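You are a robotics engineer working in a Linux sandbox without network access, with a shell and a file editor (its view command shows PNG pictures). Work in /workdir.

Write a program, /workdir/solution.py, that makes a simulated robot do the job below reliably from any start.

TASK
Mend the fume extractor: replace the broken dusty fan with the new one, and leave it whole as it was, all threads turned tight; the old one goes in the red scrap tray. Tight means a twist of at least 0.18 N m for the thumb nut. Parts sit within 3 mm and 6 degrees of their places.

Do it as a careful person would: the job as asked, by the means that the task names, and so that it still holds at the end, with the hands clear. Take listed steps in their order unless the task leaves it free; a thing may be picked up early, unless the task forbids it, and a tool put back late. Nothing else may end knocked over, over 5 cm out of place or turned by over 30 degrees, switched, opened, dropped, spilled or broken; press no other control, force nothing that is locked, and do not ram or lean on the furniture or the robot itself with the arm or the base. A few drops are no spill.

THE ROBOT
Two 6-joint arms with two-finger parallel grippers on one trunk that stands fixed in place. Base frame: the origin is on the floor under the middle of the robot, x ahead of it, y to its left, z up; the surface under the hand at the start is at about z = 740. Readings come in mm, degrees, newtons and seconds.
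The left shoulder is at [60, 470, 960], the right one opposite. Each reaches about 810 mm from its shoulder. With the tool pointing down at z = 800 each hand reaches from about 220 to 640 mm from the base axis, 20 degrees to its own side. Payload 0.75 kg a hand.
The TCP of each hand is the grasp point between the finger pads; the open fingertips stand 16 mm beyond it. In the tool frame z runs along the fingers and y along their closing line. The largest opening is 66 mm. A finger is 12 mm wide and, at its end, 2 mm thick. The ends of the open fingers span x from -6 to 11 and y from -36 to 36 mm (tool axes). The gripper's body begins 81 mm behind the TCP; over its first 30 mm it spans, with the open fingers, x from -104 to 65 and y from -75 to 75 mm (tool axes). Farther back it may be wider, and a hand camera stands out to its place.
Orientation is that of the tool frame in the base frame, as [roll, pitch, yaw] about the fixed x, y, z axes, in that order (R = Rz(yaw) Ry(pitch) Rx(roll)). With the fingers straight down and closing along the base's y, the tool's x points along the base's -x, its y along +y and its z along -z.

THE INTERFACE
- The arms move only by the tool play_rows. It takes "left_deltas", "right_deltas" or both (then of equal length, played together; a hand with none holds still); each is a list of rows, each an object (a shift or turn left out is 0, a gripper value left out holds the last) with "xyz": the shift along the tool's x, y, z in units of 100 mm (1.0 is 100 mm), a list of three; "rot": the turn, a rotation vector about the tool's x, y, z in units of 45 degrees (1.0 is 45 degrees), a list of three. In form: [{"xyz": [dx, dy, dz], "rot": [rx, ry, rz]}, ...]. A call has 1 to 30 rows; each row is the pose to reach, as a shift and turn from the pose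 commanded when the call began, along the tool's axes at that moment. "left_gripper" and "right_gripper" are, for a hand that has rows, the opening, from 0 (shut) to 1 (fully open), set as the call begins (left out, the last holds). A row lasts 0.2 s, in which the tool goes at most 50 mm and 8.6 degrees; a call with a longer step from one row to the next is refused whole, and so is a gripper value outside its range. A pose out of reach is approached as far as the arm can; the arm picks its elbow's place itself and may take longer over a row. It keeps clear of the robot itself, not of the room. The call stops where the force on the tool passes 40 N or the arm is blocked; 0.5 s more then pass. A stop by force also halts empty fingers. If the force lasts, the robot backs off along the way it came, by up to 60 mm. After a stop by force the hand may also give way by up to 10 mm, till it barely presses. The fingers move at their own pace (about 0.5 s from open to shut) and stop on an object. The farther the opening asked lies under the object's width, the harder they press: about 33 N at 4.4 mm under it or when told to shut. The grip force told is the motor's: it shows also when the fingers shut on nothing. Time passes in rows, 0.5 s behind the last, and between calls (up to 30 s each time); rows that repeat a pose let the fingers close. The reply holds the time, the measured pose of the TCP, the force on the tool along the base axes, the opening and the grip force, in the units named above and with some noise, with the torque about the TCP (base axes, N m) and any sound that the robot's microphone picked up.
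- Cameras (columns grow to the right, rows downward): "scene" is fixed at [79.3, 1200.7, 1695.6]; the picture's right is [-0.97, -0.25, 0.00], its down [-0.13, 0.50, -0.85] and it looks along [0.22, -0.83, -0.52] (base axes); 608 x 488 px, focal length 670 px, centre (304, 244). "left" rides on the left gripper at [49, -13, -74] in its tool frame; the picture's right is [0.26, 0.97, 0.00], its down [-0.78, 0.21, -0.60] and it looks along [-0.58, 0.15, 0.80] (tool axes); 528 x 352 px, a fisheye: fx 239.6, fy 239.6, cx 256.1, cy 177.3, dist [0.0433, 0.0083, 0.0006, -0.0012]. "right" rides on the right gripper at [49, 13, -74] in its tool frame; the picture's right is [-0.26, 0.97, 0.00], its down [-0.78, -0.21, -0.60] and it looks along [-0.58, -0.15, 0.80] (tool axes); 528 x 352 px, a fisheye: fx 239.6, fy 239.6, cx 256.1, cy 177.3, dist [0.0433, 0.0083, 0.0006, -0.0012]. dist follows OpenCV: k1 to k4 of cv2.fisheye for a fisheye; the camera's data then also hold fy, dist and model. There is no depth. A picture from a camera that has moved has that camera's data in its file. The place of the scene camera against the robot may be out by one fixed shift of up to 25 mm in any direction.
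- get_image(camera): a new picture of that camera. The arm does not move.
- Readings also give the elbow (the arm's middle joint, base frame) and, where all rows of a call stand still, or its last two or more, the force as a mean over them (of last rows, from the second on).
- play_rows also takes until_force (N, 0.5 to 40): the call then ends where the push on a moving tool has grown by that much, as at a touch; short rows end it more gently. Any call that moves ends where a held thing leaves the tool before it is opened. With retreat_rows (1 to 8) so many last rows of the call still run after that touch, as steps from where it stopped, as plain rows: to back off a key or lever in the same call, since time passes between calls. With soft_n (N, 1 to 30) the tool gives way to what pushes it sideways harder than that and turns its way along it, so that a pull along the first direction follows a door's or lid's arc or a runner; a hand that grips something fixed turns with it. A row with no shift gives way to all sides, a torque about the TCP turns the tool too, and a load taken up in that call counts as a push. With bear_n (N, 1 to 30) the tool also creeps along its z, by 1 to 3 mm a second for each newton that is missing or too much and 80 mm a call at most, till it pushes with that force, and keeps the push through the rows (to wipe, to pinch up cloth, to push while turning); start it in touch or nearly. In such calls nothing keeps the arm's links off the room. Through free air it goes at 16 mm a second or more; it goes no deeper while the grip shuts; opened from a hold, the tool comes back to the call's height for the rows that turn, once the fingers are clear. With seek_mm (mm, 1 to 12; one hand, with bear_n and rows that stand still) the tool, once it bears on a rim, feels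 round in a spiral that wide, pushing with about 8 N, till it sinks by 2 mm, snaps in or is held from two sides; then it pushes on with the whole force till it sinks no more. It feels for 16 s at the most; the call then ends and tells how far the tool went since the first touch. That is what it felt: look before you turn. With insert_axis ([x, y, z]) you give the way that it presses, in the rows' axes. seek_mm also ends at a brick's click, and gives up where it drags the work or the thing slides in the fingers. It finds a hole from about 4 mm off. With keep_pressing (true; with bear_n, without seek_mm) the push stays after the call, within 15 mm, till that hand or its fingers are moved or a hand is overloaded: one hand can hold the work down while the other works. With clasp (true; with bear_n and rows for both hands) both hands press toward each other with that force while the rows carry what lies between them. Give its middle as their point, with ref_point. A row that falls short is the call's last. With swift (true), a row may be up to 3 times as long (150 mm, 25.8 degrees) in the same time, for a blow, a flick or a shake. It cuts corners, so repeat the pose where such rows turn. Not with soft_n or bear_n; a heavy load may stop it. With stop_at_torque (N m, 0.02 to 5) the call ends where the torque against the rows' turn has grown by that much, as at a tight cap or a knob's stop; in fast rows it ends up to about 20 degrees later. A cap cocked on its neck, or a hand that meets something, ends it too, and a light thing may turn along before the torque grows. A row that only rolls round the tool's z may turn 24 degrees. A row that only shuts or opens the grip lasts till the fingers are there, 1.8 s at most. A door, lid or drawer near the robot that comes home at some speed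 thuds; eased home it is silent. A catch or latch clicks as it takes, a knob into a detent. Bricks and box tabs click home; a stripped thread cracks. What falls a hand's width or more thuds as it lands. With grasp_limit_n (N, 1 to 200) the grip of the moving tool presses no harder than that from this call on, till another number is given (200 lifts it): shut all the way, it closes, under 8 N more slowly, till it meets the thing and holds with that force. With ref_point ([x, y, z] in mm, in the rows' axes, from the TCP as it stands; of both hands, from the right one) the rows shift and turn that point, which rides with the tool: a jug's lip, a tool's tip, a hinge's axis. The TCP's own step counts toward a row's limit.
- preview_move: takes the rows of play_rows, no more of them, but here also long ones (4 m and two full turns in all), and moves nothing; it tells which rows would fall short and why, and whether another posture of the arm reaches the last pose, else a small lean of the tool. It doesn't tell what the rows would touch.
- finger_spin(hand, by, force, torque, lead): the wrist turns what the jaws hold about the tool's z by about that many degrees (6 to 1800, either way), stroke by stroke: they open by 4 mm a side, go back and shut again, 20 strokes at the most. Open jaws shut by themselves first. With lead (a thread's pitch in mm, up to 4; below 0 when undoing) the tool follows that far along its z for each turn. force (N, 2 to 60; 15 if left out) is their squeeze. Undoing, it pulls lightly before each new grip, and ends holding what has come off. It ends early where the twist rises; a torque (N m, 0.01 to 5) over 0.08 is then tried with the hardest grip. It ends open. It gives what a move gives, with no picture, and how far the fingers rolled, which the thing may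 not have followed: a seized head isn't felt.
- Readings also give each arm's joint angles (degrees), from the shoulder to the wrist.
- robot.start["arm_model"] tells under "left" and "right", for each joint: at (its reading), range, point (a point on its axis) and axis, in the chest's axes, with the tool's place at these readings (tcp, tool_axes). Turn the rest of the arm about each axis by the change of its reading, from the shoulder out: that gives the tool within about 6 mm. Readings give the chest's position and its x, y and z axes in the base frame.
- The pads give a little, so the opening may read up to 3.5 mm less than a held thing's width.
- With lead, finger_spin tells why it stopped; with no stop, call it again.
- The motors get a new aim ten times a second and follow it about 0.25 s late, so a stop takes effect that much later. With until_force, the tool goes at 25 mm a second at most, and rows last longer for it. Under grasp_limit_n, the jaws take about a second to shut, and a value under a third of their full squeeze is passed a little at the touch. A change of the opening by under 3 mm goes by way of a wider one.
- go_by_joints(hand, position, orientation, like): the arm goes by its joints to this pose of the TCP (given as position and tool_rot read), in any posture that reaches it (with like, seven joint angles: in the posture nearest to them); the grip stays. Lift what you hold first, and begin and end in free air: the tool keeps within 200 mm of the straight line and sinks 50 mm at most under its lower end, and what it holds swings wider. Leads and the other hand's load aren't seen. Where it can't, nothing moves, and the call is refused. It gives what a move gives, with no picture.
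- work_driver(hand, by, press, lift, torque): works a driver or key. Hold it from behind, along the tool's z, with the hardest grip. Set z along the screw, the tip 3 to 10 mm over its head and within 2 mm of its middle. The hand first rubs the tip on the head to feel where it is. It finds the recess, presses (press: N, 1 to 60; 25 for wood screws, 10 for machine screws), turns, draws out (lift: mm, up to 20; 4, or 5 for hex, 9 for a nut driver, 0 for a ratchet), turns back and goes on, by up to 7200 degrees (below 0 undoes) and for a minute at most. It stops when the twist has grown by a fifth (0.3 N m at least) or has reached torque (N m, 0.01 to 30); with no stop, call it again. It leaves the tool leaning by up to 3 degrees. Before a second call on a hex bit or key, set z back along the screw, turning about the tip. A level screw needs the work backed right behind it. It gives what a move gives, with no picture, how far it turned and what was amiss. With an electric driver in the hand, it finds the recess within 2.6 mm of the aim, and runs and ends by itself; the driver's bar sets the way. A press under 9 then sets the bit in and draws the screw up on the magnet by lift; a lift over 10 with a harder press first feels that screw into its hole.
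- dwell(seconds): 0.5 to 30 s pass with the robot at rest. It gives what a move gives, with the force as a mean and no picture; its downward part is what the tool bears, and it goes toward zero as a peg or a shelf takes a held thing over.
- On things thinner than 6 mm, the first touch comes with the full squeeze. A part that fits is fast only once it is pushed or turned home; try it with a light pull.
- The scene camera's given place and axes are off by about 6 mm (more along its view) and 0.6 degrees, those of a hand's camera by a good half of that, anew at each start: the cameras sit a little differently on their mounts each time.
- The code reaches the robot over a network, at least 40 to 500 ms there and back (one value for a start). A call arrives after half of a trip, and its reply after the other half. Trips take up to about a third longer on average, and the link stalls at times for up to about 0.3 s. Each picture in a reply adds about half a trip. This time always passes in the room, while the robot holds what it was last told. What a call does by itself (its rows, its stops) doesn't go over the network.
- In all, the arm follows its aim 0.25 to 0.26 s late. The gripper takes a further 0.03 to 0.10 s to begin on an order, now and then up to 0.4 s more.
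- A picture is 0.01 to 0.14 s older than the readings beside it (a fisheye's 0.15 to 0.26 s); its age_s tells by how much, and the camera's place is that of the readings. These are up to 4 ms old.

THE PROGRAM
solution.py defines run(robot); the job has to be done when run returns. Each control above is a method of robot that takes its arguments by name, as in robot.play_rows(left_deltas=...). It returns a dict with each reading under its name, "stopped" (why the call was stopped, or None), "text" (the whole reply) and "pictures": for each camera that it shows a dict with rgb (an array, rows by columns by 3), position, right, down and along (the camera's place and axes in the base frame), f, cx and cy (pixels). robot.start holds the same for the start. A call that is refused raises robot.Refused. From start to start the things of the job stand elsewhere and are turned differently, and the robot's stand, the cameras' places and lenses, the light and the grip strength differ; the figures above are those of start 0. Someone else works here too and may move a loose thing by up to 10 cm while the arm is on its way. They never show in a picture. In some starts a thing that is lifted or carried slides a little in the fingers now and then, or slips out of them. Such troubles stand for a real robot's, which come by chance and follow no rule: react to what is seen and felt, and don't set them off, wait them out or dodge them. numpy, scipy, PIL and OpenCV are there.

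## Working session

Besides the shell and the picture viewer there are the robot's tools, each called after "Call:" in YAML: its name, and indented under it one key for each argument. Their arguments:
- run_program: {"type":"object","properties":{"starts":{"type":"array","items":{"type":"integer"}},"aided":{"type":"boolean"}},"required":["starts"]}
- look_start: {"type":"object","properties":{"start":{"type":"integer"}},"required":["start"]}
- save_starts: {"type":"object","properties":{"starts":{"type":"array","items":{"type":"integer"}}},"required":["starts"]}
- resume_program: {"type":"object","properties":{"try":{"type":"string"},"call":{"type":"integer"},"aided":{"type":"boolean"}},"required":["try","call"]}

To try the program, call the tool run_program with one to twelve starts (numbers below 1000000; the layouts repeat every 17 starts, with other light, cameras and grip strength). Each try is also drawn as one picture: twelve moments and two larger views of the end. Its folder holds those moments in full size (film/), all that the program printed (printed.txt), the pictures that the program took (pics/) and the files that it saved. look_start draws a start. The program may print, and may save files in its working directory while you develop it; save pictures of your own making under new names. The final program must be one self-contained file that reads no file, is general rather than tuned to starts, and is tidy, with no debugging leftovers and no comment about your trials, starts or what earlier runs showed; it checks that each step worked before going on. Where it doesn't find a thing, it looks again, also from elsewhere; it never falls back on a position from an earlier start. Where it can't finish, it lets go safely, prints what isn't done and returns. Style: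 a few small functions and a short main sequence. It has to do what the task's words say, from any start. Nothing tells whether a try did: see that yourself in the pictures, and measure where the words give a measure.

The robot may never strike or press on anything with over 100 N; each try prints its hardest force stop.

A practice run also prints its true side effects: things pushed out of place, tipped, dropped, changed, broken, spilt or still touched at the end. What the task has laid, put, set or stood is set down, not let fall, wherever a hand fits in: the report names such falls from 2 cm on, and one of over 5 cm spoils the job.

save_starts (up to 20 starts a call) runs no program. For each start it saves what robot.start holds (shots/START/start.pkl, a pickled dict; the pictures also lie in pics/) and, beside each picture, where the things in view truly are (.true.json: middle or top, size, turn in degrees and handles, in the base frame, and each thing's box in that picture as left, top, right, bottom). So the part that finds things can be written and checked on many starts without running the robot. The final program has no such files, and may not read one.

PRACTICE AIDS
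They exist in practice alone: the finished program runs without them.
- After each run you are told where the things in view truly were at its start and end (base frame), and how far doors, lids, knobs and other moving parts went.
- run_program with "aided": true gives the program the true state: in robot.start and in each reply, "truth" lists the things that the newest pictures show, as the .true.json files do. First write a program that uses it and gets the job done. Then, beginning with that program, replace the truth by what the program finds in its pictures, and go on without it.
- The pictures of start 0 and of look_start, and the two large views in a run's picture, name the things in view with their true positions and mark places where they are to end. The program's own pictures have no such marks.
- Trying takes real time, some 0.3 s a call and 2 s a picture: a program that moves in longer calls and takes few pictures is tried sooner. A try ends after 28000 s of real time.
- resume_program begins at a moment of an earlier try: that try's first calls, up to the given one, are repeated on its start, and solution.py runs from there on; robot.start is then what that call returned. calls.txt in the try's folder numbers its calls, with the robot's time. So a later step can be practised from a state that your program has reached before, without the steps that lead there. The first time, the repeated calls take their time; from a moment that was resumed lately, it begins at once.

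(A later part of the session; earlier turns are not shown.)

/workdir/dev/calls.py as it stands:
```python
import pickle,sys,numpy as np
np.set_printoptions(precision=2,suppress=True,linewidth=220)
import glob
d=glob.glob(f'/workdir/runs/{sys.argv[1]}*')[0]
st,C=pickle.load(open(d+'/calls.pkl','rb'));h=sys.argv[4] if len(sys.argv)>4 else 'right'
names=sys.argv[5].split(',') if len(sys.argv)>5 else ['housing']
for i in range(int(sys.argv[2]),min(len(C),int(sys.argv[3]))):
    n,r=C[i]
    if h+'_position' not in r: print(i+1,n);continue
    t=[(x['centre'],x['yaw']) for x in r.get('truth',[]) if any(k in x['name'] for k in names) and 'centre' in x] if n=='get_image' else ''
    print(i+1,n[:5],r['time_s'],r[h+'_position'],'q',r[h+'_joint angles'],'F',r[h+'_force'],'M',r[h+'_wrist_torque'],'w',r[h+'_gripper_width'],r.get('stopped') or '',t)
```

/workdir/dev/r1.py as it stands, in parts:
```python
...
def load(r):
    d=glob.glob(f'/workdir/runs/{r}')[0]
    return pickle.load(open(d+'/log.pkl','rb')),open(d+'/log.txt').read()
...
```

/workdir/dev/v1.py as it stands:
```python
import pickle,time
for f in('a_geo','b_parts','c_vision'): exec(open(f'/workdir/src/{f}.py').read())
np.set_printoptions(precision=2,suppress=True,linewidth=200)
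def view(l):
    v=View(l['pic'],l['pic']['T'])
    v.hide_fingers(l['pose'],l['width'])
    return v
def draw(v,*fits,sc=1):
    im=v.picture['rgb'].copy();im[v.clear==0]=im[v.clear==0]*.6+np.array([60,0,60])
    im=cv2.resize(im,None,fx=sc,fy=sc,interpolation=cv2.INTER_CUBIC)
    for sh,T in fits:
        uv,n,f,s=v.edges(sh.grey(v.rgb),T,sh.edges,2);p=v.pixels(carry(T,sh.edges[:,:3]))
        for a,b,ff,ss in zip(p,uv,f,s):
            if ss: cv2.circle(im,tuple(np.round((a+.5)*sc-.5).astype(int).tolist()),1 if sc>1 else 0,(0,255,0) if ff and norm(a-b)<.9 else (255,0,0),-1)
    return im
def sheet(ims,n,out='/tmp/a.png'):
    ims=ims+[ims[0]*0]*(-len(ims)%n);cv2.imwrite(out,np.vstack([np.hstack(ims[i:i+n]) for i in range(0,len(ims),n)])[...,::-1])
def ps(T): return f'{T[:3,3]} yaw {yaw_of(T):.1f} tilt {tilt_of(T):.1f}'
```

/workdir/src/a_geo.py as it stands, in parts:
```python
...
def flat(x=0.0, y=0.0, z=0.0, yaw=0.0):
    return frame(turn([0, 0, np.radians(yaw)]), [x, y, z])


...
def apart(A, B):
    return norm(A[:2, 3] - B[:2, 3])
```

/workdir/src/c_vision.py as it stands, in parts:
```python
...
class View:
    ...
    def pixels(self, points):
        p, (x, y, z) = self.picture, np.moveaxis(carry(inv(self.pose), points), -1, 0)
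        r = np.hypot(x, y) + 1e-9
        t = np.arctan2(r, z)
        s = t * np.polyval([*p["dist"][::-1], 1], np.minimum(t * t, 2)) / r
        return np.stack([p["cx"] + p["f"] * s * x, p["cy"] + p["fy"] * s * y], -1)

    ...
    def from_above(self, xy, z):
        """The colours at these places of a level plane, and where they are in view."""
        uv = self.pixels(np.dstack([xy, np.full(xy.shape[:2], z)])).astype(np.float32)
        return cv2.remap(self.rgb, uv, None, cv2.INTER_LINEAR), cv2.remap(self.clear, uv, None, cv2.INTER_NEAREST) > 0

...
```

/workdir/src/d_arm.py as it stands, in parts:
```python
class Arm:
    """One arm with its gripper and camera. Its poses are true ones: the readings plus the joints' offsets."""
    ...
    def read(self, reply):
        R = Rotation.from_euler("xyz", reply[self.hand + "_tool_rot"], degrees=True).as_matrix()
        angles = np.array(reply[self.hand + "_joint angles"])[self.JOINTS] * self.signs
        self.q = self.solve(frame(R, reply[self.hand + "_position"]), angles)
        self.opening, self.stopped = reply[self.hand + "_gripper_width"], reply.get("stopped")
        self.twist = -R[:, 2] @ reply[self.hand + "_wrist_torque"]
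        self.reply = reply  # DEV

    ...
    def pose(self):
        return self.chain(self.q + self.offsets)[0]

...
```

```bash
cd /workdir; grep -h -A3 "lies" runs/025*/log.txt | grep "lies\|T thumb" | cut -c1-160 | grep -v "829.0"; cat dev/n4.py; cat dev/n1.py
```

```text
[265]   lies [0.17 0.2  0.04] 0.0: 0.967; 43: 0.936; 90: 0.880; 180: 0.959; [ 547.97 -495.69  754.65] yaw 0.0 tilt 0.0
[265]    T thumb nut [545.0, -496.0, 747.0] -112.00 0 [740.0, 755.0]
[265]    T thumb nut [477.0, -388.0, 747.0] -60.00 0 [740.0, 755.0]
[527]   lies [0.21 0.23 0.04] 0.0: 1.000; 43: 0.974; 90: 0.929; 180: 0.994; [ 480.07 -387.53  754.65] yaw 0.0 tilt 0.0
[527]    T thumb nut [565.0, -408.0, 747.0] -110.00 0 [740.0, 755.0]
[527]    T thumb nut [477.0, -388.0, 747.0] -60.00 0 [740.0, 755.0]
[654]   lies [0.21 0.21 0.  ] 0.0: 1.006; 43: 0.983; 90: 0.931; 180: 0.993; [ 568.46 -408.    754.65] yaw 0.0 tilt 0.0
[654]    T thumb nut [565.0, -408.0, 747.0] -110.00 0 [740.0, 755.0]
[310]   lies [0.21 0.2  0.08] 0.0: 0.943; 43: 0.893; 90: 0.836; 180: 0.959; [ 388.   -460.43  748.62] yaw 0.0 tilt 0.0
[310]    T thumb nut [395.0, -460.0, 747.0] -109.00 0 [740.0, 755.0]
[310]    T thumb nut [287.0, -478.0, 747.0] -79.00 0 [740.0, 755.0]
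[351]   lies [0.22 0.23 0.23] 0.0: 0.992; 43: 0.955; 90: 0.887; 180: 1.004; [ 449.7  -252.24  748.62] yaw 0.0 tilt 0.0
[351]    T thumb nut [457.0, -254.0, 747.0] -110.00 0 [740.0, 755.0]
[351]    T thumb nut [287.0, -478.0, 747.0] -79.00 0 [740.0, 755.0]
[377]   lies [0.2  0.2  0.21] 0.0: 0.907; 43: 0.937; 90: 0.972; 180: 0.918; [ 456.2  -250.76  756.44] yaw -30.0 tilt 0.0
[377]    T thumb nut [461.0, -252.0, 752.0] 55.00 90 [740.0, 765.0]
[377]    T thumb nut [287.0, -478.0, 747.0] -79.00 0 [740.0, 755.0]
[408]   lies [0.22 0.24 0.23] 0.0: 0.997; 43: 0.959; 90: 0.889; 180: 1.004; [ 449.25 -249.25  748.62] yaw 0.0 tilt 0.0
[408]    T thumb nut [456.0, -252.0, 747.0] -126.00 0 [740.0, 755.0]
[408]    T thumb nut [287.0, -478.0, 747.0] -79.00 0 [740.0, 755.0]
[433]   lies [0.21 0.2  0.2 ] 0.0: 0.907; 43: 0.939; 90: 0.970; 180: 0.917; [ 452.85 -255.77  756.44] yaw -30.0 tilt 0.0
[433]    T thumb nut [458.0, -257.0, 752.0] 54.00 90 [740.0, 765.0]
[433]    T thumb nut [287.0, -478.0, 747.0] -79.00 0 [740.0, 755.0]
[463]   lies [0.22 0.24 0.23] 0.0: 1.001; 43: 0.964; 90: 0.892; 180: 1.010; [ 448.78 -252.67  748.62] yaw 0.0 tilt 0.0
[463]    T thumb nut [457.0, -255.0, 747.0] -116.00 0 [740.0, 755.0]
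[463]    T thumb nut [287.0, -478.0, 747.0] -79.00 0 [740.0, 755.0]
[488]   lies [0.22 0.23 0.23] 0.0: 0.997; 43: 0.961; 90: 0.892; 180: 1.006; [ 445.68 -251.19  748.62] yaw 0.0 tilt 0.0
[488]    T thumb nut [453.0, -253.0, 747.0] -103.00 0 [740.0, 755.0]
[488]    T thumb nut [287.0, -478.0, 747.0] -79.00 0 [740.0, 755.0]
[528]   lies [0.2  0.19 0.21] 0.0: 0.958; 43: 0.923; 90: 0.880; 180: 0.932; [ 463.33 -478.6   754.32] yaw 0.0 tilt 0.0
[528]    T thumb nut [470.0, -479.0, 747.0] -108.00 0 [740.0, 755.0]
[528]    T thumb nut [287.0, -478.0, 747.0] -79.00 0 [740.0, 755.0]
[854]   lies [0.21 0.21 0.2 ] 0.0: 0.970; 43: 0.928; 90: 0.881; 180: 0.970; [ 280.   -478.33  754.32] yaw 0.0 tilt 0.0
[854]    T thumb nut [475.0, -377.0, 747.0] -102.00 0 [740.0, 755.0]
[854]    T thumb nut [287.0, -478.0, 747.0] -79.00 0 [740.0, 755.0]
[880]   lies [0.21 0.21 0.2 ] 0.0: 0.986; 43: 0.944; 90: 0.896; 180: 0.970; [ 279.42 -478.06  754.32] yaw 0.0 tilt 0.0
[880]    T thumb nut [475.0, -377.0, 747.0] -102.00 0 [740.0, 755.0]
[880]    T thumb nut [287.0, -478.0, 747.0] -79.00 0 [740.0, 755.0]
[908]   lies [0.21 0.21 0.2 ] 0.0: 0.979; 43: 0.935; 90: 0.885; 180: 0.974; [ 280.07 -478.03  754.32] yaw 0.0 tilt 0.0
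[908]    T thumb nut [475.0, -377.0, 747.0] -102.00 0 [740.0, 755.0]
[908]    T thumb nut [287.0, -478.0, 747.0] -79.00 0 [740.0, 755.0]
[936]   lies [0.21 0.2  0.21] 0.0: 0.982; 43: 0.941; 90: 0.894; 180: 0.966; [ 280.   -478.    754.32] yaw 0.0 tilt 0.0
[936]    T thumb nut [475.0, -377.0, 747.0] -102.00 0 [740.0, 755.0]
[936]    T thumb nut [287.0, -478.0, 747.0] -79.00 0 [740.0, 755.0]
[964]   lies [0.21 0.2  0.2 ] 0.0: 0.975; 43: 0.935; 90: 0.883; 180: 0.969; [ 280.   -478.    754.32] yaw 0.0 tilt 0.0
[964]    T thumb nut [475.0, -377.0, 747.0] -102.00 0 [740.0, 755.0]
[964]    T thumb nut [287.0, -478.0, 747.0] -79.00 0 [740.0, 755.0]
[992]   lies [0.21 0.21 0.2 ] 0.0: 0.978; 43: 0.935; 90: 0.888; 180: 0.976; [ 280.08 -479.03  754.32] yaw 0.0 tilt 0.0
[992]    T thumb nut [475.0, -377.0, 747.0] -102.00 0 [740.0, 755.0]
[992]    T thumb nut [287.0, -478.0, 747.0] -79.00 0 [740.0, 755.0]
[270]   lies [0.19 0.2  0.21] 0.0: 0.949; 43: 0.915; 90: 0.858; 180: 0.983; [ 565.88 -570.25  750.04] yaw 0.0 tilt 0.0
[270]    T thumb nut [477.0, -578.0, 747.0] -149.00 0 [740.0, 755.0]
[270]    T thumb nut [578.0, -577.0, 747.0] -158.00 0 [740.0, 755.0]
[310]   lies [0.22 0.22 0.11] 0.0: 0.981; 43: 0.937; 90: 0.882; 180: 0.980; [ 392.33 -492.8   755.74] yaw 0.0 tilt 0.0
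[310]    T thumb nut [477.0, -578.0, 747.0] -149.00 0 [740.0, 755.0]
[310]    T thumb nut [405.0, -496.0, 747.0] -149.00 0 [740.0, 755.0]
[579]   lies [0.19 0.2  0.2 ] 0.0: 0.973; 43: 0.931; 90: 0.887; 180: 0.982; [ 466.55 -573.42  750.04] yaw 0.0 tilt 0.0
[579]    T thumb nut [477.0, -578.0, 747.0] -149.00 0 [740.0, 755.0]
[579]    T thumb nut [579.0, -574.0, 747.0] -140.00 0 [740.0, 755.0]
[618]   lies [0.18 0.09 0.08] 0.0: 0.839; 43: 0.871; 90: 0.883; 180: 0.855; [ 476.58 -553.    757.86] yaw 60.0 tilt 0.0
[618]    T thumb nut [487.0, -561.0, 752.0] 152.00 90 [736.0, 769.0]
[618]    T thumb nut [579.0, -574.0, 747.0] -140.00 0 [740.0, 755.0]
[658]   lies [0.18 0.13 0.15] 0.0: 0.871; 43: 0.902; 90: 0.947; 180: 0.875; [ 308.39 -555.17  757.86] yaw 70.0 tilt 0.0
[658]    T thumb nut [319.0, -560.0, 752.0] 164.00 90 [736.0, 769.0]
[658]    T thumb nut [579.0, -574.0, 747.0] -140.00 0 [740.0, 755.0]
[684]   lies [0.19 0.19 0.12] 0.0: 0.965; 43: 0.924; 90: 0.853; 180: 0.956; [ 307.59 -556.93  755.74] yaw 0.0 tilt 0.0
[684]    T thumb nut [319.0, -560.0, 747.0] 51.00 0 [740.0, 755.0]
[684]    T thumb nut [579.0, -574.0, 747.0] -140.00 0 [740.0, 755.0]
[811]   lies [0.2  0.2  0.21] 0.0: 0.955; 43: 0.918; 90: 0.861; 180: 0.984; [ 566.76 -567.17  750.04] yaw 0.0 tilt 0.0
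[811]    T thumb nut [579.0, -574.0, 747.0] -140.00 0 [740.0, 755.0]
[852]   lies [0.22 0.22 0.13] 0.0: 0.992; 43: 0.950; 90: 0.896; 180: 0.981; [ 362.53 -482.53  755.74] yaw 0.0 tilt 0.0
[852]    T thumb nut [375.0, -486.0, 747.0] -147.00 0 [740.0, 755.0]
[527]   lies [0.21 0.23 0.14] 0.0: 0.997; 43: 0.948; 90: 0.891; 180: 0.982; [ 448.17 -410.83  755.08] yaw 0.0 tilt 0.0
[527]    T thumb nut [489.0, -517.0, 747.0] -141.00 0 [740.0, 755.0]
[527]    T thumb nut [447.0, -411.0, 747.0] -124.00 0 [740.0, 755.0]
[661]   lies [0.21 0.2  0.  ] 0.0: 1.002; 43: 0.981; 90: 0.917; 180: 0.982; [ 489.47 -517.13  755.08] yaw 0.0 tilt 0.0
[661]    T thumb nut [489.0, -517.0, 747.0] -141.00 0 [740.0, 755.0]
exec(open('/workdir/dev/n1.py').read().split("if __name__")[0])
def likeness(view,shape,T):
    F=T@tipped(shape.tilt);eye=carry(inv(F),view.pose[:3,3])
    if not hasattr(view,'bh'):
        view.bh=cv2.morphologyEx(np.log(view.rgb[...,1]+8),cv2.MORPH_BLACKHAT,np.ones((13,13)));view.tone=NUT.grey(view.rgb)
    centre=view.pixels(carry(F,[0,0,-4.65]));r=int(20*view.picture['f']/norm(eye))
    def paint(*bodies):
        im=np.zeros((8*r+4,8*r+4),np.uint8)
        for b in bodies: cv2.fillConvexPoly(im,cv2.convexHull(np.int32((view.pixels(carry(F,b))-centre+r+.5)*4)),255)
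        return cv2.GaussianBlur(cv2.resize(im,None,fx=.5,fy=.5,interpolation=cv2.INTER_AREA).astype(np.float32),(0,0),3)
    def patch(im): return cv2.resize(cv2.getRectSubPix(im,(2*r+13,2*r+13),tuple(centre)),None,fx=2,fy=2)
    sil=paint(*NUT.bodies);a=cv2.matchTemplate(patch(view.tone),sil,cv2.TM_CCOEFF_NORMED)
    i=np.unravel_index(a.argmax(),a.shape)
    h=paint(cylinder(2.5,0 if eye[2]>-7.5 else -15))
    b=cv2.matchTemplate(patch(view.bh),h/h.sum(),cv2.TM_CCORR)*(abs(eye[2]+7.5)>.25*norm(eye))
    return a[i],b[i]
if __name__=='__main__':
 n=0
 for d,c,ls,p,tr in cases(sys.argv[1]):
    n+=1
    if tr and tr['tilt']==0 and n%int(sys.argv[2]): continue
    V=[view(l) for l in ls];V=[v for v in V if v.clear[tuple(np.int32(v.pixels(p))[::-1])]];floor=p[2]-15;s='';t0=time.time()
    for sh in NUT_RESTS:
        best=(-9,)
        for yaw in range(0,360,15 if sh.tilt%180 else 360):
            q,h=np.mean([likeness(v,sh,flat(*p[:2],floor+sh.depth,yaw)) for v in V],0)
            best=max(best,(q+h/30,q,h,yaw))
        s+=f' | {sh.tilt}: {best[0]:.3f} q{best[1]:.3f} h{best[2]:.2f} y{best[3]}'
    print(d,c,tr and tr['tilt'],s,round(time.time()-t0,1))
import re,sys,glob
exec(open('/workdir/dev/v1.py').read())
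def cases(pat):
    for d in sorted(glob.glob(f'/workdir/runs/{pat}')):
        L=pickle.load(open(d+'/log.pkl','rb'));t=open(d+'/log.txt').read();st,C=pickle.load(open(d+'/calls.pkl','rb'))
        for m in re.finditer(r'\[(\d+)\] examine \[(.*?)\] .*\[(.*?)\]\n\[\d+\]   lies \S+ \[(.*?)\]',t):
            c=int(m[1]);p=np.array(m[4].split(),float);ls=[l for l in L if l['call']<=c][-3:]
            tr=[x for l in ls for x in C[l['call']-1][1].get('truth',[]) if 'nut' in x['name'] and norm(np.array(x['centre'][:2])-p[:2])<25]
            yield d.split('/')[-1],c,ls,p,tr[0] if tr else None
def crop(v,p,r=24,sc=5):
    u=np.round(v.pixels(np.array(p))).astype(int);im=np.pad(v.picture['rgb'],((r,r),(r,r),(0,0)))[u[1]:u[1]+2*r,u[0]:u[0]+2*r]
    return cv2.resize(im,(2*r*sc,2*r*sc),interpolation=cv2.INTER_CUBIC)
if __name__=='__main__':
    ims=[]
    for d,c,ls,p,tr in list(cases(sys.argv[1]))[int(sys.argv[2]):int(sys.argv[3])]:
        for l in ls:
            im=crop(view(l),p-[0,0,6],sc=4);cv2.putText(im,f"{d[9:]}:{c} t{tr and tr['tilt']}",(3,14),0,.5,(255,255,255),1);ims.append(im)
    sheet(ims,9)
```

```bash
cd /workdir; grep -l "out of reach" runs/02*/log.txt; cat > dev/n5.py <<'E'
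import re,sys,glob
exec(open('/workdir/dev/v1.py').read())
def cases(pats):
  for pat in pats.split(','):
    for d in sorted(glob.glob(f'/workdir/runs/{pat}*')):
        L=pickle.load(open(d+'/log.pkl','rb'));t=open(d+'/log.txt').read();st,C=pickle.load(open(d+'/calls.pkl','rb'))
        for m in re.finditer(r'\[(\d+)\]   lies .*\[([^\[]*?)\] yaw',t):
            c=int(m[1]);p=np.array(m[2].split(),float);ls=[l for l in L if l['call']<=c][-3:]
            tr=[x for l in ls for x in C[l['call']-1][1].get('truth',[]) if 'nut' in x['name'] and norm(np.array(x['centre'][:2])-p[:2])<25]
            floor=float(re.findall(r'examine \[(.*?)\]',t[:m.start()])[-1].split()[2])
            yield d.split('/')[-1],c,ls,np.r_[p[:2],floor],tr[0] if tr else None
def crop(v,p,r=24,sc=5):
    u=np.round(v.pixels(np.array(p))).astype(int);im=np.pad(v.picture['rgb'],((r,r),(r,r),(0,0)))[u[1]:u[1]+2*r,u[0]:u[0]+2*r]
    return cv2.resize(im,(2*r*sc,2*r*sc),interpolation=cv2.INTER_CUBIC)
if __name__=='__main__':
    ims=[]
    cs=[c for c in cases(sys.argv[1]) if c[4] and c[4]['tilt']%180==0]
    print([(c[0],c[1],c[4]['tilt']) for c in cs])
    for d,c,ls,p,tr in cs[int(sys.argv[2]):int(sys.argv[3]):int(sys.argv[4])]:
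        for l in ls:
            im=crop(view(l),p+[0,0,8],sc=4);cv2.putText(im,f"{d[9:]}:{c} t{tr and tr['tilt']}",(3,14),0,.5,(255,255,255),1);ims.append(im)
    sheet(ims,9)
E
python3 dev/n5.py 024,025 0 36 2
```

```text
runs/025_start3/log.txt
[('024_start16', 227, 0), ('024_start9', 239, 0), ('024_start9', 301, 180), ('024_start9', 422, 0), ('025_start16', 265, 0), ('025_start16', 527, 0), ('025_start16', 654, 0), ('025_start3', 310, 0), ('025_start3', 351, 0), ('025_start3', 408, 0), ('025_start3', 463, 0), ('025_start3', 488, 0), ('025_start3', 528, 0), ('025_start3', 854, 0), ('025_start3', 880, 0), ('025_start3', 908, 0), ('025_start3', 936, 0), ('025_start3', 964, 0), ('025_start3', 992, 0), ('025_start6', 270, 0), ('025_start6', 310, 0), ('025_start6', 579, 0), ('025_start6', 684, 0), ('025_start6', 811, 0), ('025_start6', 852, 0), ('025_start9', 527, 0), ('025_start9', 661, 0)]
```

View /tmp/a.png

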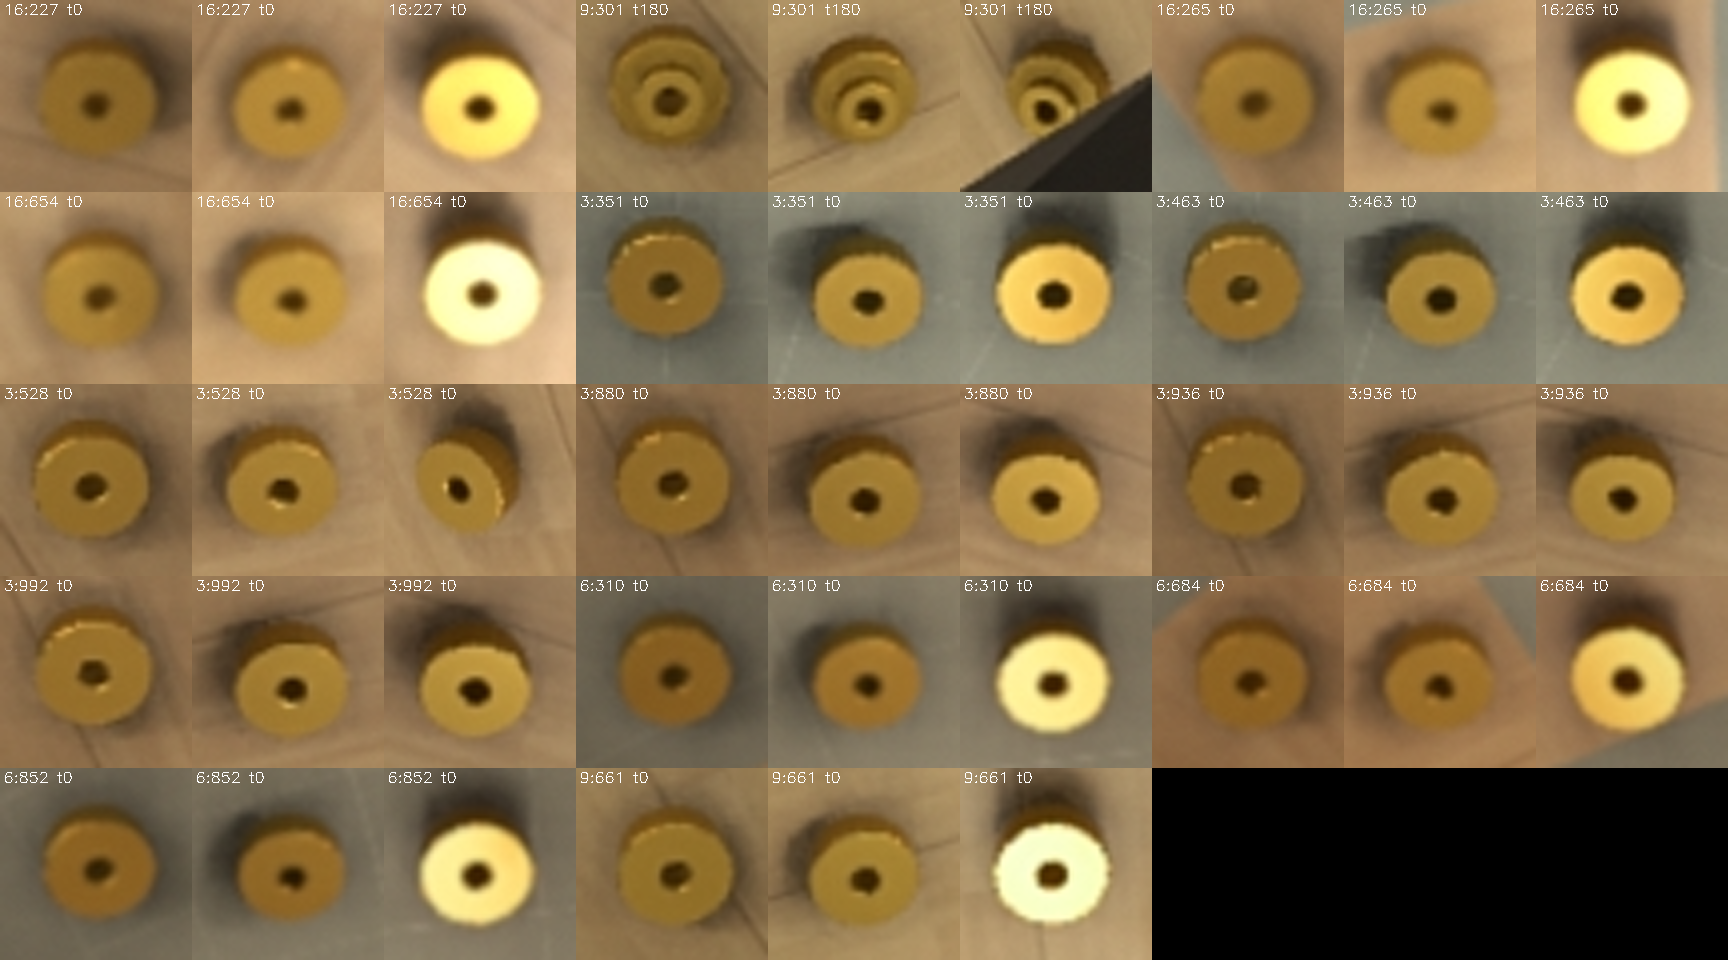

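```bash
cd /workdir; cat > dev/n6.py <<'E'
exec(open('/workdir/dev/n1.py').read().split("if __name__")[0]);old=cases
exec(open('/workdir/dev/n5.py').read().split("if __name__")[0])
def rough(view,T):
    around=np.moveaxis(np.mgrid[-20:21,-20:21],0,-1)
    shade=np.log(view.from_above(T[:2,3]+around,T[2,3])[0][...,0]+8)
    dark=cv2.blur(cv2.morphologyEx(shade,cv2.MORPH_BLACKHAT,np.ones((9,9))),(3,3))*(norm(around,axis=2)<10)
    off=norm(around-around.reshape(-1,2)[dark.argmax()],axis=2)
    ring=shade[(off>5)&(off<10)]
    return ring.std(), np.ptp(np.percentile(ring,[10,90]))
al=[(d,c,ls,p-[0,0,15],tr) for d,c,ls,p,tr in old('023*')]+list(cases('024,025'))
for d,c,ls,p,tr in al:
    t=tr['tilt'] if tr else None
    if t is None or t%180==0: print(d,c,t,np.array([rough(view(l),flat(*p+[0,0,15])) for l in ls]).T.ravel())
E
python3 dev/n6.py
```

```text
023_start16 160 0 [0.   0.06 0.01 0.   0.15 0.03]
023_start16 192 0 [0.01 0.06 0.01 0.   0.15 0.03]
023_start16 214 0 [0.   0.07 0.03 0.   0.21 0.07]
023_start16 253 0 [0.02 0.04 0.01 0.05 0.1  0.02]
023_start16 262 0 [0.02 0.04 0.01 0.05 0.09 0.02]
023_start16 347 0 [0.1  0.04 0.01 0.27 0.11 0.02]
023_start3 183 0 [0.01 0.06 0.02 0.   0.14 0.04]
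023_start3 225 0 [0.   0.07 0.02 0.   0.18 0.04]
023_start3 249 0 [0.01 0.05 0.02 0.01 0.09 0.04]
023_start3 307 0 [0.   0.05 0.02 0.   0.12 0.07]
023_start3 343 0 [0.01 0.06 0.02 0.   0.13 0.05]
023_start3 383 0 [0.01 0.07 0.02 0.   0.18 0.05]
023_start3 402 0 [0.   0.08 0.02 0.   0.19 0.05]
023_start3 441 0 [0.   0.05 0.01 0.   0.12 0.03]
023_start3 464 0 [0.   0.05 0.02 0.   0.12 0.04]
023_start3 488 0 [0.   0.04 0.02 0.   0.11 0.04]
023_start3 509 0 [0.01 0.05 0.02 0.01 0.12 0.04]
023_start3 543 0 [0.01 0.05 0.02 0.   0.09 0.04]
023_start3 583 0 [0.   0.08 0.02 0.   0.18 0.04]
023_start3 592 0 [0.01 0.07 0.02 0.   0.18 0.05]
023_start3 624 0 [0.01 0.07 0.02 0.01 0.15 0.05]
023_start3 665 0 [0.01 0.05 0.02 0.   0.13 0.04]
023_start9 182 0 [0.   0.15 0.01 0.01 0.38 0.02]
023_start9 220 0 [0.02 0.03 0.04 0.   0.03 0.08]
023_start9 243 0 [0.   0.03 0.03 0.   0.04 0.09]
023_start9 267 0 [0.01 0.03 0.03 0.   0.03 0.08]
023_start9 291 0 [0.02 0.03 0.03 0.01 0.01 0.09]
023_start9 312 0 [0.02 0.02 0.04 0.   0.03 0.09]
023_start9 344 0 [0.01 0.03 0.04 0.01 0.04 0.09]
023_start9 383 0 [0.07 0.06 0.01 0.18 0.15 0.01]
023_start9 406 0 [0.05 0.05 0.01 0.12 0.14 0.01]
023_start9 431 0 [0.13 0.05 0.01 0.35 0.14 0.01]
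024_start16 227 0 [0.02 0.01 0.   0.04 0.03 0.  ]
024_start9 239 0 [0.01 0.03 0.02 0.04 0.08 0.04]
024_start9 301 180 [0.08 0.1  0.3  0.22 0.25 0.83]
024_start9 340 None [0.1  0.18 0.18 0.25 0.45 0.5 ]
024_start9 422 0 [0.01 0.02 0.03 0.02 0.04 0.07]
025_start16 265 0 [0.03 0.02 0.   0.06 0.03 0.  ]
025_start16 527 0 [0.04 0.03 0.   0.1  0.05 0.  ]
025_start16 654 0 [0.05 0.01 0.   0.12 0.03 0.  ]
025_start3 310 0 [0.01 0.02 0.01 0.03 0.05 0.01]
025_start3 351 0 [0.01 0.03 0.04 0.02 0.06 0.09]
025_start3 408 0 [0.01 0.02 0.03 0.01 0.05 0.08]
025_start3 463 0 [0.01 0.02 0.04 0.02 0.05 0.09]
025_start3 488 0 [0.02 0.03 0.03 0.03 0.06 0.08]
025_start3 528 0 [0.01 0.02 0.02 0.03 0.04 0.03]
025_start3 854 0 [0.01 0.02 0.03 0.02 0.06 0.08]
025_start3 880 0 [0.01 0.02 0.03 0.03 0.06 0.08]
025_start3 908 0 [0.01 0.02 0.04 0.03 0.06 0.09]
025_start3 936 0 [0.01 0.02 0.03 0.02 0.06 0.07]
025_start3 964 0 [0.01 0.02 0.04 0.02 0.06 0.09]
025_start3 992 0 [0.01 0.02 0.03 0.03 0.06 0.09]
025_start6 270 0 [0.01 0.02 0.02 0.02 0.03 0.04]
025_start6 310 0 [0.01 0.02 0.01 0.04 0.06 0.01]
025_start6 579 0 [0.02 0.02 0.02 0.05 0.04 0.05]
025_start6 684 0 [0.01 0.02 0.02 0.02 0.04 0.04]
025_start6 811 0 [0.01 0.02 0.01 0.02 0.03 0.04]
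025_start6 852 0 [0.01 0.02 0.01 0.03 0.05 0.02]
025_start9 527 0 [0.02 0.03 0.01 0.04 0.08 0.01]
025_start9 661 0 [0.01 0.02 0.01 0.02 0.05 0.01]
```

```bash
cd /workdir; cat dev/r1.py | head -20; cat > /tmp/t.py <<'E'
import pickle,glob
exec(open('/workdir/dev/v1.py').read())
def note(*a):pass
exec(open('/workdir/src/d_arm.py').read())
class R: pass
r=R();r.start,C=pickle.load(open('/workdir/runs/025_start3/calls.pkl','rb'))
a=Arm(r,'right');print(a.shoulder[:3,3],a.points)
for c in (835,838,841,846,864,861):
    a.read(C[c-1][1]);w=a.pose@flat(z=-200);print(c,a.q,norm(w[:3,3]-a.shoulder[:3,3]),apart(w,a.shoulder))
for d in sorted(glob.glob('/workdir/runs/02[0125]*')):
    st,C=pickle.load(open(d+'/calls.pkl','rb'))
    q=np.array([x['right_joint angles'] for n,x in C if 'right_joint angles' in x]);ql=np.array([x['left_joint angles'] for n,x in C if 'left_joint angles' in x])
    print(d[-12:],q[:,3].max(),q[:,3].argmax(),ql[:,3].max(),q[:,5].min(),q[:,5].max())
E
python3 /tmp/t.py
```

```text
import sys,glob
exec(open('/workdir/dev/v1.py').read())
def load(r):
    d=glob.glob(f'/workdir/runs/{r}')[0]
    return pickle.load(open(d+'/log.pkl','rb')),open(d+'/log.txt').read()
def show(views,z,sc=3):
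    acc=np.zeros(GRID.shape[:2]+(3,));n=np.zeros(GRID.shape[:2])
    for v in views:
        rgb,_=v.from_above(GRID,z);c,_=v.clutter(z);acc+=rgb*c[...,None];n+=c
    im=np.uint8(acc/np.maximum(n,1)[...,None]);room=room_map(views,z)
    cl=np.any([v.clutter(z)[1] for v in views],0)
    b=im.copy();b[cl]=(255,0,0);b[room>45]=(0,120,0);b[room>77]=(0,200,0);b[room>102]=(0,255,255)
    return cv2.resize(np.vstack([im[::-1,::-1],b[::-1,::-1]]),None,fx=sc,fy=sc,interpolation=cv2.INTER_NEAREST)
if __name__=='__main__':
  ims=[]
  for a in sys.argv[1:]:
    r,c,k=a.split(':');L,_=load(r);L=[l for l in L if l['call']<=int(c)][-int(k):]
    ims.append(show([view(l) for l in L],740,2))
  sheet(ims,3)
[  60.1 -470.1  960.3] [[  60.1 -470.1  912.2]
 [  60.1 -470.1  960.3]
 [ 125.  -391.9 1248.8]
 [ 251.1 -240.1 1281.3]
 [ 314.1 -164.2 1297.5]
 [ 313.5 -164.9 1192.8]]
835 [ 10.88 -10.88 141.67  -0.73  44.22 113.1 ] 254.0745576937672 228.96127205831326
838 [ -1.4  -28.32 156.61  -1.02  47.49   4.03] 180.4060459159861 145.4481680446323
841 [ -8.83 -29.52 157.66  -0.87  47.5  -56.24] 175.14686134538928 139.8806816671856
846 [-12.41 -29.42 158.01   0.29  47.83 -50.39] 173.36281944237555 138.92500510321273
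864 [ -1.47 -28.41 156.93  -0.65  47.35   4.21] 178.79097393017983 144.22836644016732
861 [ 11.53 -10.7  141.6   -0.64  44.61 113.46] 254.4097996195354 229.55041884026318
s/020_start1 146.7 257 117.3 20.7 102.2
/020_start14 139.0 284 117.2 27.4 105.1
s/020_start2 135.3 124 117.2 26.3 99.2
s/020_start3 150.6 135 117.3 13.9 99.9
/021_start10 139.7 406 117.1 23.7 100.6
/021_start11 141.1 117 118.7 20.8 101.9
/021_start12 140.2 420 117.3 25.6 103.3
/021_start13 128.8 248 117.3 16.6 103.8
/021_start15 141.0 119 117.2 18.0 100.7
/021_start16 149.3 106 117.3 21.4 95.1
s/021_start4 146.3 410 117.5 22.1 103.3
s/021_start5 145.6 264 117.6 22.6 101.9
s/021_start6 153.2 330 117.3 17.7 99.3
s/021_start7 149.3 622 117.4 22.0 104.9
s/021_start8 149.2 263 117.4 22.0 95.5
s/021_start9 140.0 261 121.3 25.7 102.2
/022_start13 138.9 110 117.3 22.0 104.0
/022_start15 145.6 226 117.7 17.9 100.7
/022_start16 149.6 332 117.4 21.5 95.2
s/022_start6 148.8 19 117.3 40.5 98.9
s/022_start9 120.3 131 117.5 67.7 94.4
/025_start16 149.6 364 117.3 21.8 94.6
s/025_start3 158.5 807 117.4 13.5 99.9
s/025_start6 153.6 375 117.3 19.6 95.3
s/025_start9 142.0 282 118.0 24.8 102.5
```

```bash
cd /workdir; cat > dev/moved.py <<'E'
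import pickle,glob,sys,numpy as np
job=('nut','fan','filter','grille','housing','scrap')
for d in sorted(sum([glob.glob(f'/workdir/runs/{p}*') for p in sys.argv[1].split(',')],[])):
    try: st,C=pickle.load(open(d+'/calls.pkl','rb'))
    except: continue
    last={}
    for i,(n,r) in enumerate([('s',st)]+C):
        T=r.get('truth',[]);names=[t['name'] for t in T]
        for t in T:
            if 'centre' in t and not any(k in t['name'] for k in job) and names.count(t['name'])==1:
                p=np.array(t['centre']);l=last.get(t['name'])
                if l and 1.5<np.linalg.norm(p-l[1])<100: print(d.split('/')[-1],t['name'],l[0],l[1],'->',i,p,t.get('size'))
                last[t['name']]=(i,p)
E
python3 dev/moved.py 020,021,022,025; grep -h "  go 5" runs/02[012]*/log.txt runs/025_start{6,9,16}/log.txt | awk '{if ($NF>4) print}' | head -20
```

```text
022_start6 leaflet 205 [ 600. -263.  873.] -> 206 [ 628. -259.  873.] [420.0, 193.0, 265.0]
025_start16 leaflet 141 [ 623. -130.  873.] -> 142 [ 623. -128.  873.] [420.0, 193.0, 265.0]
025_start16 leaflet 291 [ 623. -128.  873.] -> 292 [ 634. -127.  873.] [420.0, 193.0, 265.0]
025_start16 leaflet 294 [ 634. -127.  873.] -> 295 [ 637. -127.  873.] [420.0, 193.0, 265.0]
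025_start16 leaflet 296 [ 637. -127.  873.] -> 297 [ 640. -127.  873.] [420.0, 193.0, 265.0]
025_start16 leaflet 645 [ 640. -127.  873.] -> 646 [ 642. -127.  873.] [420.0, 193.0, 265.0]
025_start6 leaflet 802 [ 600. -263.  873.] -> 803 [ 615. -282.  873.] [420.0, 193.0, 265.0]
[420]   go 5 2.00 [ 3.17 -3.02  6.45] 4.38
[507]   go 5 2.00 [ 4.28 -4.09 12.2 ] 6.10
[573]   go 5 2.00 [ 4.13 -3.74 11.99] 5.99
```

```bash
cd /workdir; python3 dev/calls.py 025_start16 138 143 | cut -c1-150;python3 dev/calls.py 025_start16 288 299 | cut -c1-150; python3 dev/calls.py 025_start16 643 647 | cut -c1-150; python3 dev/calls.py 025_start6 799 805 | cut -c1-150; python3 dev/calls.py 022_start6 202 208 | cut -c1-150; python3 - <<'E'
import pickle
for r in ('025_start16','025_start6'):
    st,C=pickle.load(open(f'/workdir/runs/{r}/calls.pkl','rb'))
    seen={}
    for n,x in [('s',st)]+C:
        for t in x.get('truth',[]): seen.setdefault(t['name'],t)
    for k,t in seen.items(): print(r,{a:b for a,b in t.items() if a in('name','centre','size','yaw','foot_top_z')})
E
ls runs/025_start16 runs/025_start16/film
```

```text
139 dwell 246.6 [476.0, -389.8, 775.2] q [10.9, 32.1, 0.0, 101.6, -0.1, 47.1, -4.8] F [0.6, 0.5, 0.6] M [-0.04, 0.07, 0.02] w 24.1  
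140 get_image
141 play_ 247.9 [478.6, -388.1, 769.2] q [11.8, 33.8, 0.0, 100.0, -2.1, 48.1, -2.1] F [-5.3, -1.6, 1.3] M [0.14, -0.15, -0.06] w 24.1  
142 play_ 249.6 [477.6, -387.8, 758.8] q [11.9, 35.0, 0.0, 100.2, -2.5, 46.6, -2.0] F [1.2, -1.6, 5.4] M [0.07, 0.17, -0.1] w 24.1  
143 dwell 250.8 [477.6, -387.8, 758.7] q [11.9, 35.0, 0.0, 100.3, -2.5, 46.6, -2.0] F [0.5, -0.7, 7.0] M [0.08, 0.05, -0.05] w 24.2  
289 play_ 509.8 [542.9, -496.0, 859.5] q [-3.0, 33.4, 0.0, 79.9, -0.1, 68.7, -2.2] F [-0.2, 0.8, -2.7] M [-0.05, -0.08, -0.01] w 23.6  
290 play_ 511.1 [541.8, -495.8, 865.0] q [-3.0, 33.1, 0.0, 79.3, -0.1, 70.2, -2.2] F [-0.2, 0.9, -3.7] M [-0.01, -0.09, 0.01] w 23.6  
291 play_ 512.8 [564.8, -407.5, 869.5] q [7.1, 36.9, 0.0, 71.6, 0.0, 72.6, 6.0] F [-7.0, -1.4, -0.7] M [-0.03, -0.09, 0.04] w 23.6  
292 play_ 515.3 [566.3, -405.6, 782.0] q [7.3, 44.5, 0.0, 75.6, -0.1, 60.5, 6.3] F [-1.8, 0.0, 6.4] M [0.42, -0.22, 0.18] w 23.6  
293 dwell 516.5 [566.2, -405.5, 781.6] q [7.3, 44.5, 0.0, 75.6, -0.1, 60.4, 6.3] F [-1.7, 0.9, 5.0] M [0.35, -0.17, 0.19] w 23.6  
294 get_image
295 play_ 518.0 [565.1, -406.2, 770.1] q [7.7, 45.3, 0.0, 76.7, -1.6, 58.2, 7.6] F [-0.7, 0.8, 5.2] M [0.45, -0.22, 0.18] w 23.6  
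296 play_ 519.1 [564.3, -407.0, 768.3] q [7.7, 45.4, 0.0, 76.9, -1.9, 57.9, 7.8] F [0.1, 0.6, 4.4] M [0.27, -0.12, 0.16] w 23.6  
297 play_ 520.8 [564.1, -408.2, 759.1] q [7.7, 46.4, 0.0, 77.0, -2.0, 57.0, 8.2] F [-3.6, -0.1, 10.5] M [0.14, 0.06, 0.1] w 23.6  
298 dwell 522.0 [564.5, -408.4, 759.0] q [7.6, 46.4, 0.0, 77.0, -1.9, 56.8, 8.1] F [-2.1, 0.9, 12.4] M [0.05, 0.17, 0.11] w 23.6  
299 get_image
644 play_ 1066.8 [359.2, -321.3, 865.6] q [26.5, 8.1, 0.0, 119.6, -0.2, 53.6, 8.3] F [-0.4, -0.2, -2.0] M [0.06, -0.09, 0.04] w 48.8  
645 play_ 1068.5 [359.6, -321.2, 866.5] q [26.5, 8.0, 0.0, 119.5, -0.2, 53.6, 8.5] F [1.0, -0.1, -3.4] M [-0.01, -0.06, 0.03] w 66.1  
646 play_ 1073.4 [567.8, -352.9, 865.9] q [12.9, 39.7, 0.0, 67.2, 0.2, 74.0, 108.9] F [-7.0, -1.2, 0.8] M [-0.01, -0.2, 0.05] w 65.8  
647 dwell 1074.6 [568.1, -352.9, 865.9] q [12.9, 39.7, 0.0, 67.2, 0.2, 74.0, 108.9] F [-8.0, -1.8, 0.7] M [0.01, -0.19, 0.02] w 65.8  
800 play_ 1562.7 [295.0, -149.7, 870.7] q [52.2, 14.6, 0.0, 108.8, 3.7, 52.7, -17.0] F [0.0, -0.8, -3.4] M [0.13, -0.04, 0.0] w 48.6  
801 play_ 1564.7 [295.9, -149.4, 871.8] q [52.2, 14.5, 0.0, 108.8, 3.7, 52.7, -17.1] F [1.0, 1.8, -3.1] M [-0.01, -0.08, 0.01] w 65.4  
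802 play_ 1570.9 [550.3, -462.8, 871.3] q [-0.5, 29.9, 0.0, 83.6, 3.9, 62.5, 85.1] F [-7.2, 0.6, -1.2] M [0.01, -0.12, 0.03] w 65.3  
803 play_ 1573.0 [598.6, -522.8, 870.4] q [-6.9, 40.0, 0.0, 65.8, 3.7, 70.2, 108.8] F [-7.5, 0.3, -0.6] M [0.02, -0.15, 0.01] w 65.4  
804 dwell 1574.5 [598.9, -523.0, 870.6] q [-6.9, 40.1, 0.0, 65.8, 3.7, 70.2, 108.8] F [-6.9, 0.4, -0.5] M [-0.01, -0.07, -0.01] w 65.4  
805 get_image
203 play_ 396.7 [287.6, -272.6, 843.6] q [39.4, 3.2, 0.0, 132.3, 3.5, 40.5, -13.7] F [3.3, 1.3, 1.4] M [-0.05, 0.11, 0.01] w 41.1  
204 play_ 398.6 [287.2, -272.7, 843.4] q [39.4, 3.1, 0.0, 132.3, 3.7, 40.5, -13.7] F [2.8, 0.8, 1.2] M [-0.06, 0.21, 0.03] w 23.9  
205 play_ 400.8 [284.3, -273.3, 862.9] q [39.6, 0.6, 0.0, 130.5, 3.4, 46.4, -13.1] F [1.1, 1.2, -14.8] M [-0.09, -0.33, -0.07] w 24.0  
206 play_ 404.4 [482.2, -573.6, 865.8] q [-15.1, 21.8, 0.0, 98.6, 3.5, 57.2, 0.3] F [-7.3, 3.2, -8.1] M [-0.27, -0.08, 0.12] w 23.7  
207 play_ 405.8 [485.0, -575.1, 868.3] q [-15.2, 21.8, 0.0, 98.0, 3.6, 57.2, 0.3] F [-3.4, 1.3, -10.6] M [-0.23, 0.09, 0.07] w 24.0  
208 play_ 408.0 [481.7, -581.0, 838.1] q [-15.9, 24.2, 0.0, 100.9, 3.2, 51.2, 0.4] F [-3.7, 0.0, 4.5] M [0.13, -0.2, 0.02] w 24.0 stopped in row 7 (ri
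025_start16 {'name': 'extractor housing', 'centre': [320.0, -270.0, 789.0], 'size': [142.0, 122.0, 98.0], 'yaw': -48.0, 'foot_top_z': [740.0, 838.0]}
025_start16 {'name': 'new fan', 'centre': [400.0, -507.0, 758.0], 'size': [80.0, 80.0, 37.0], 'yaw': -71.0, 'foot_top_z': [740.0, 777.0]}
025_start16 {'name': 'carbon filter', 'centre': [320.0, -270.0, 805.0], 'size': [104.0, 104.0, 24.0], 'yaw': -48.0, 'foot_top_z': [793.0, 816.0]}
025_start16 {'name': 'extractor grille', 'centre': [320.0, -270.0, 828.0], 'size': [142.0, 122.0, 21.0], 'yaw': -48.0, 'foot_top_z': [818.0, 839.0]}
025_start16 {'name': 'thumb nut', 'centre': [278.0, -224.0, 829.0], 'size': [26.0, 25.0, 15.0], 'yaw': -48.0, 'foot_top_z': [822.0, 837.0]}
025_start16 {'name': 'scrap', 'size': [144.0, 124.0], 'yaw': 57.0}
025_start16 {'name': 'red scrap tray', 'centre': [318.0, -29.0, 755.0], 'size': [150.0, 130.0, 30.0], 'yaw': 57.0, 'foot_top_z': [740.0, 770.0]}
025_start16 {'name': 'leaflet', 'centre': [623.0, -130.0, 873.0], 'size': [420.0, 193.0, 265.0], 'yaw': -97.0, 'foot_top_z': [740.0, 1005.0]}
025_start16 {'name': 'green plug', 'centre': [334.0, 296.0, 746.0], 'size': [12.0, 12.0, 52.0], 'yaw': -90.0, 'foot_top_z': [739.0, 753.0]}
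025_start16 {'name': 'yellow plug', 'centre': [334.0, 410.0, 746.0], 'size': [15.0, 12.0, 51.0], 'yaw': -90.0, 'foot_top_z': [740.0, 752.0]}
025_start16 {'name': 'wiring chart', 'centre': [644.0, 590.0, 906.0], 'size': [420.0, 163.0, 331.0], 'yaw': -90.0, 'foot_top_z': [740.0, 1071.0]}
025_start16 {'name': 'safety goggles', 'centre': [680.0, -667.0, 777.0], 'size': [164.0, 159.0, 76.0], 'yaw': -105.0, 'foot_top_z': [739.0, 816.0]}
025_start16 {'name': 'broken dusty fan', 'centre': [319.0, -270.0, 772.0], 'size': [80.0, 80.0, 37.0], 'yaw': -47.0, 'foot_top_z': [754.0, 791.0]}
025_start6 {'name': 'extractor housing', 'centre': [297.0, -221.0, 789.0], 'size': [142.0, 122.0, 98.0], 'yaw': -96.0, 'foot_top_z': [740.0, 838.0]}
025_start6 {'name': 'new fan', 'centre': [259.0, -406.0, 758.0], 'size': [80.0, 80.0, 37.0], 'yaw': -165.0, 'foot_top_z': [740.0, 777.0]}
025_start6 {'name': 'carbon filter', 'centre': [297.0, -221.0, 805.0], 'size': [104.0, 104.0, 24.0], 'yaw': -96.0, 'foot_top_z': [793.0, 816.0]}
025_start6 {'name': 'extractor grille', 'centre': [297.0, -221.0, 828.0], 'size': [142.0, 122.0, 21.0], 'yaw': -96.0, 'foot_top_z': [818.0, 839.0]}
025_start6 {'name': 'thumb nut', 'centre': [303.0, -159.0, 829.0], 'size': [26.0, 25.0, 15.0], 'yaw': -96.0, 'foot_top_z': [822.0, 837.0]}
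025_start6 {'name': 'scrap', 'size': [144.0, 124.0], 'yaw': -71.0}
025_start6 {'name': 'red scrap tray', 'centre': [326.0, 75.0, 755.0], 'size': [150.0, 130.0, 30.0], 'yaw': -71.0, 'foot_top_z': [740.0, 770.0]}
025_start6 {'name': 'leaflet', 'centre': [600.0, -263.0, 873.0], 'size': [420.0, 193.0, 265.0], 'yaw': -85.0, 'foot_top_z': [740.0, 1005.0]}
025_start6 {'name': 'yellow plug', 'centre': [384.0, 460.0, 746.0], 'size': [15.0, 12.0, 51.0], 'yaw': -90.0, 'foot_top_z': [740.0, 752.0]}
025_start6 {'name': 'green plug', 'centre': [384.0, 346.0, 746.0], 'size': [12.0, 12.0, 52.0], 'yaw': -90.0, 'foot_top_z': [739.0, 753.0]}
025_start6 {'name': 'safety goggles', 'centre': [730.0, -617.0, 777.0], 'size': [164.0, 159.0, 76.0], 'yaw': -105.0, 'foot_top_z': [739.0, 816.0]}
025_start6 {'name': 'broken dusty fan', 'centre': [296.0, -221.0, 772.0], 'size': [80.0, 80.0, 37.0], 'yaw': -96.0, 'foot_top_z': [754.0, 791.0]}
runs/025_start16:
calls.pkl
calls.txt
film
film.png
lags.pkl
log.pkl
log.txt
pics
printed.txt
solution.py

runs/025_start16/film:
00_0s.png
01_49s.png
02_86s.png
03_144s.png
04_201s.png
05_308s.png
06_429s.png
07_625s.png
08_738s.png
09_913s.png
10_1067s.png
11_1283s.png
```

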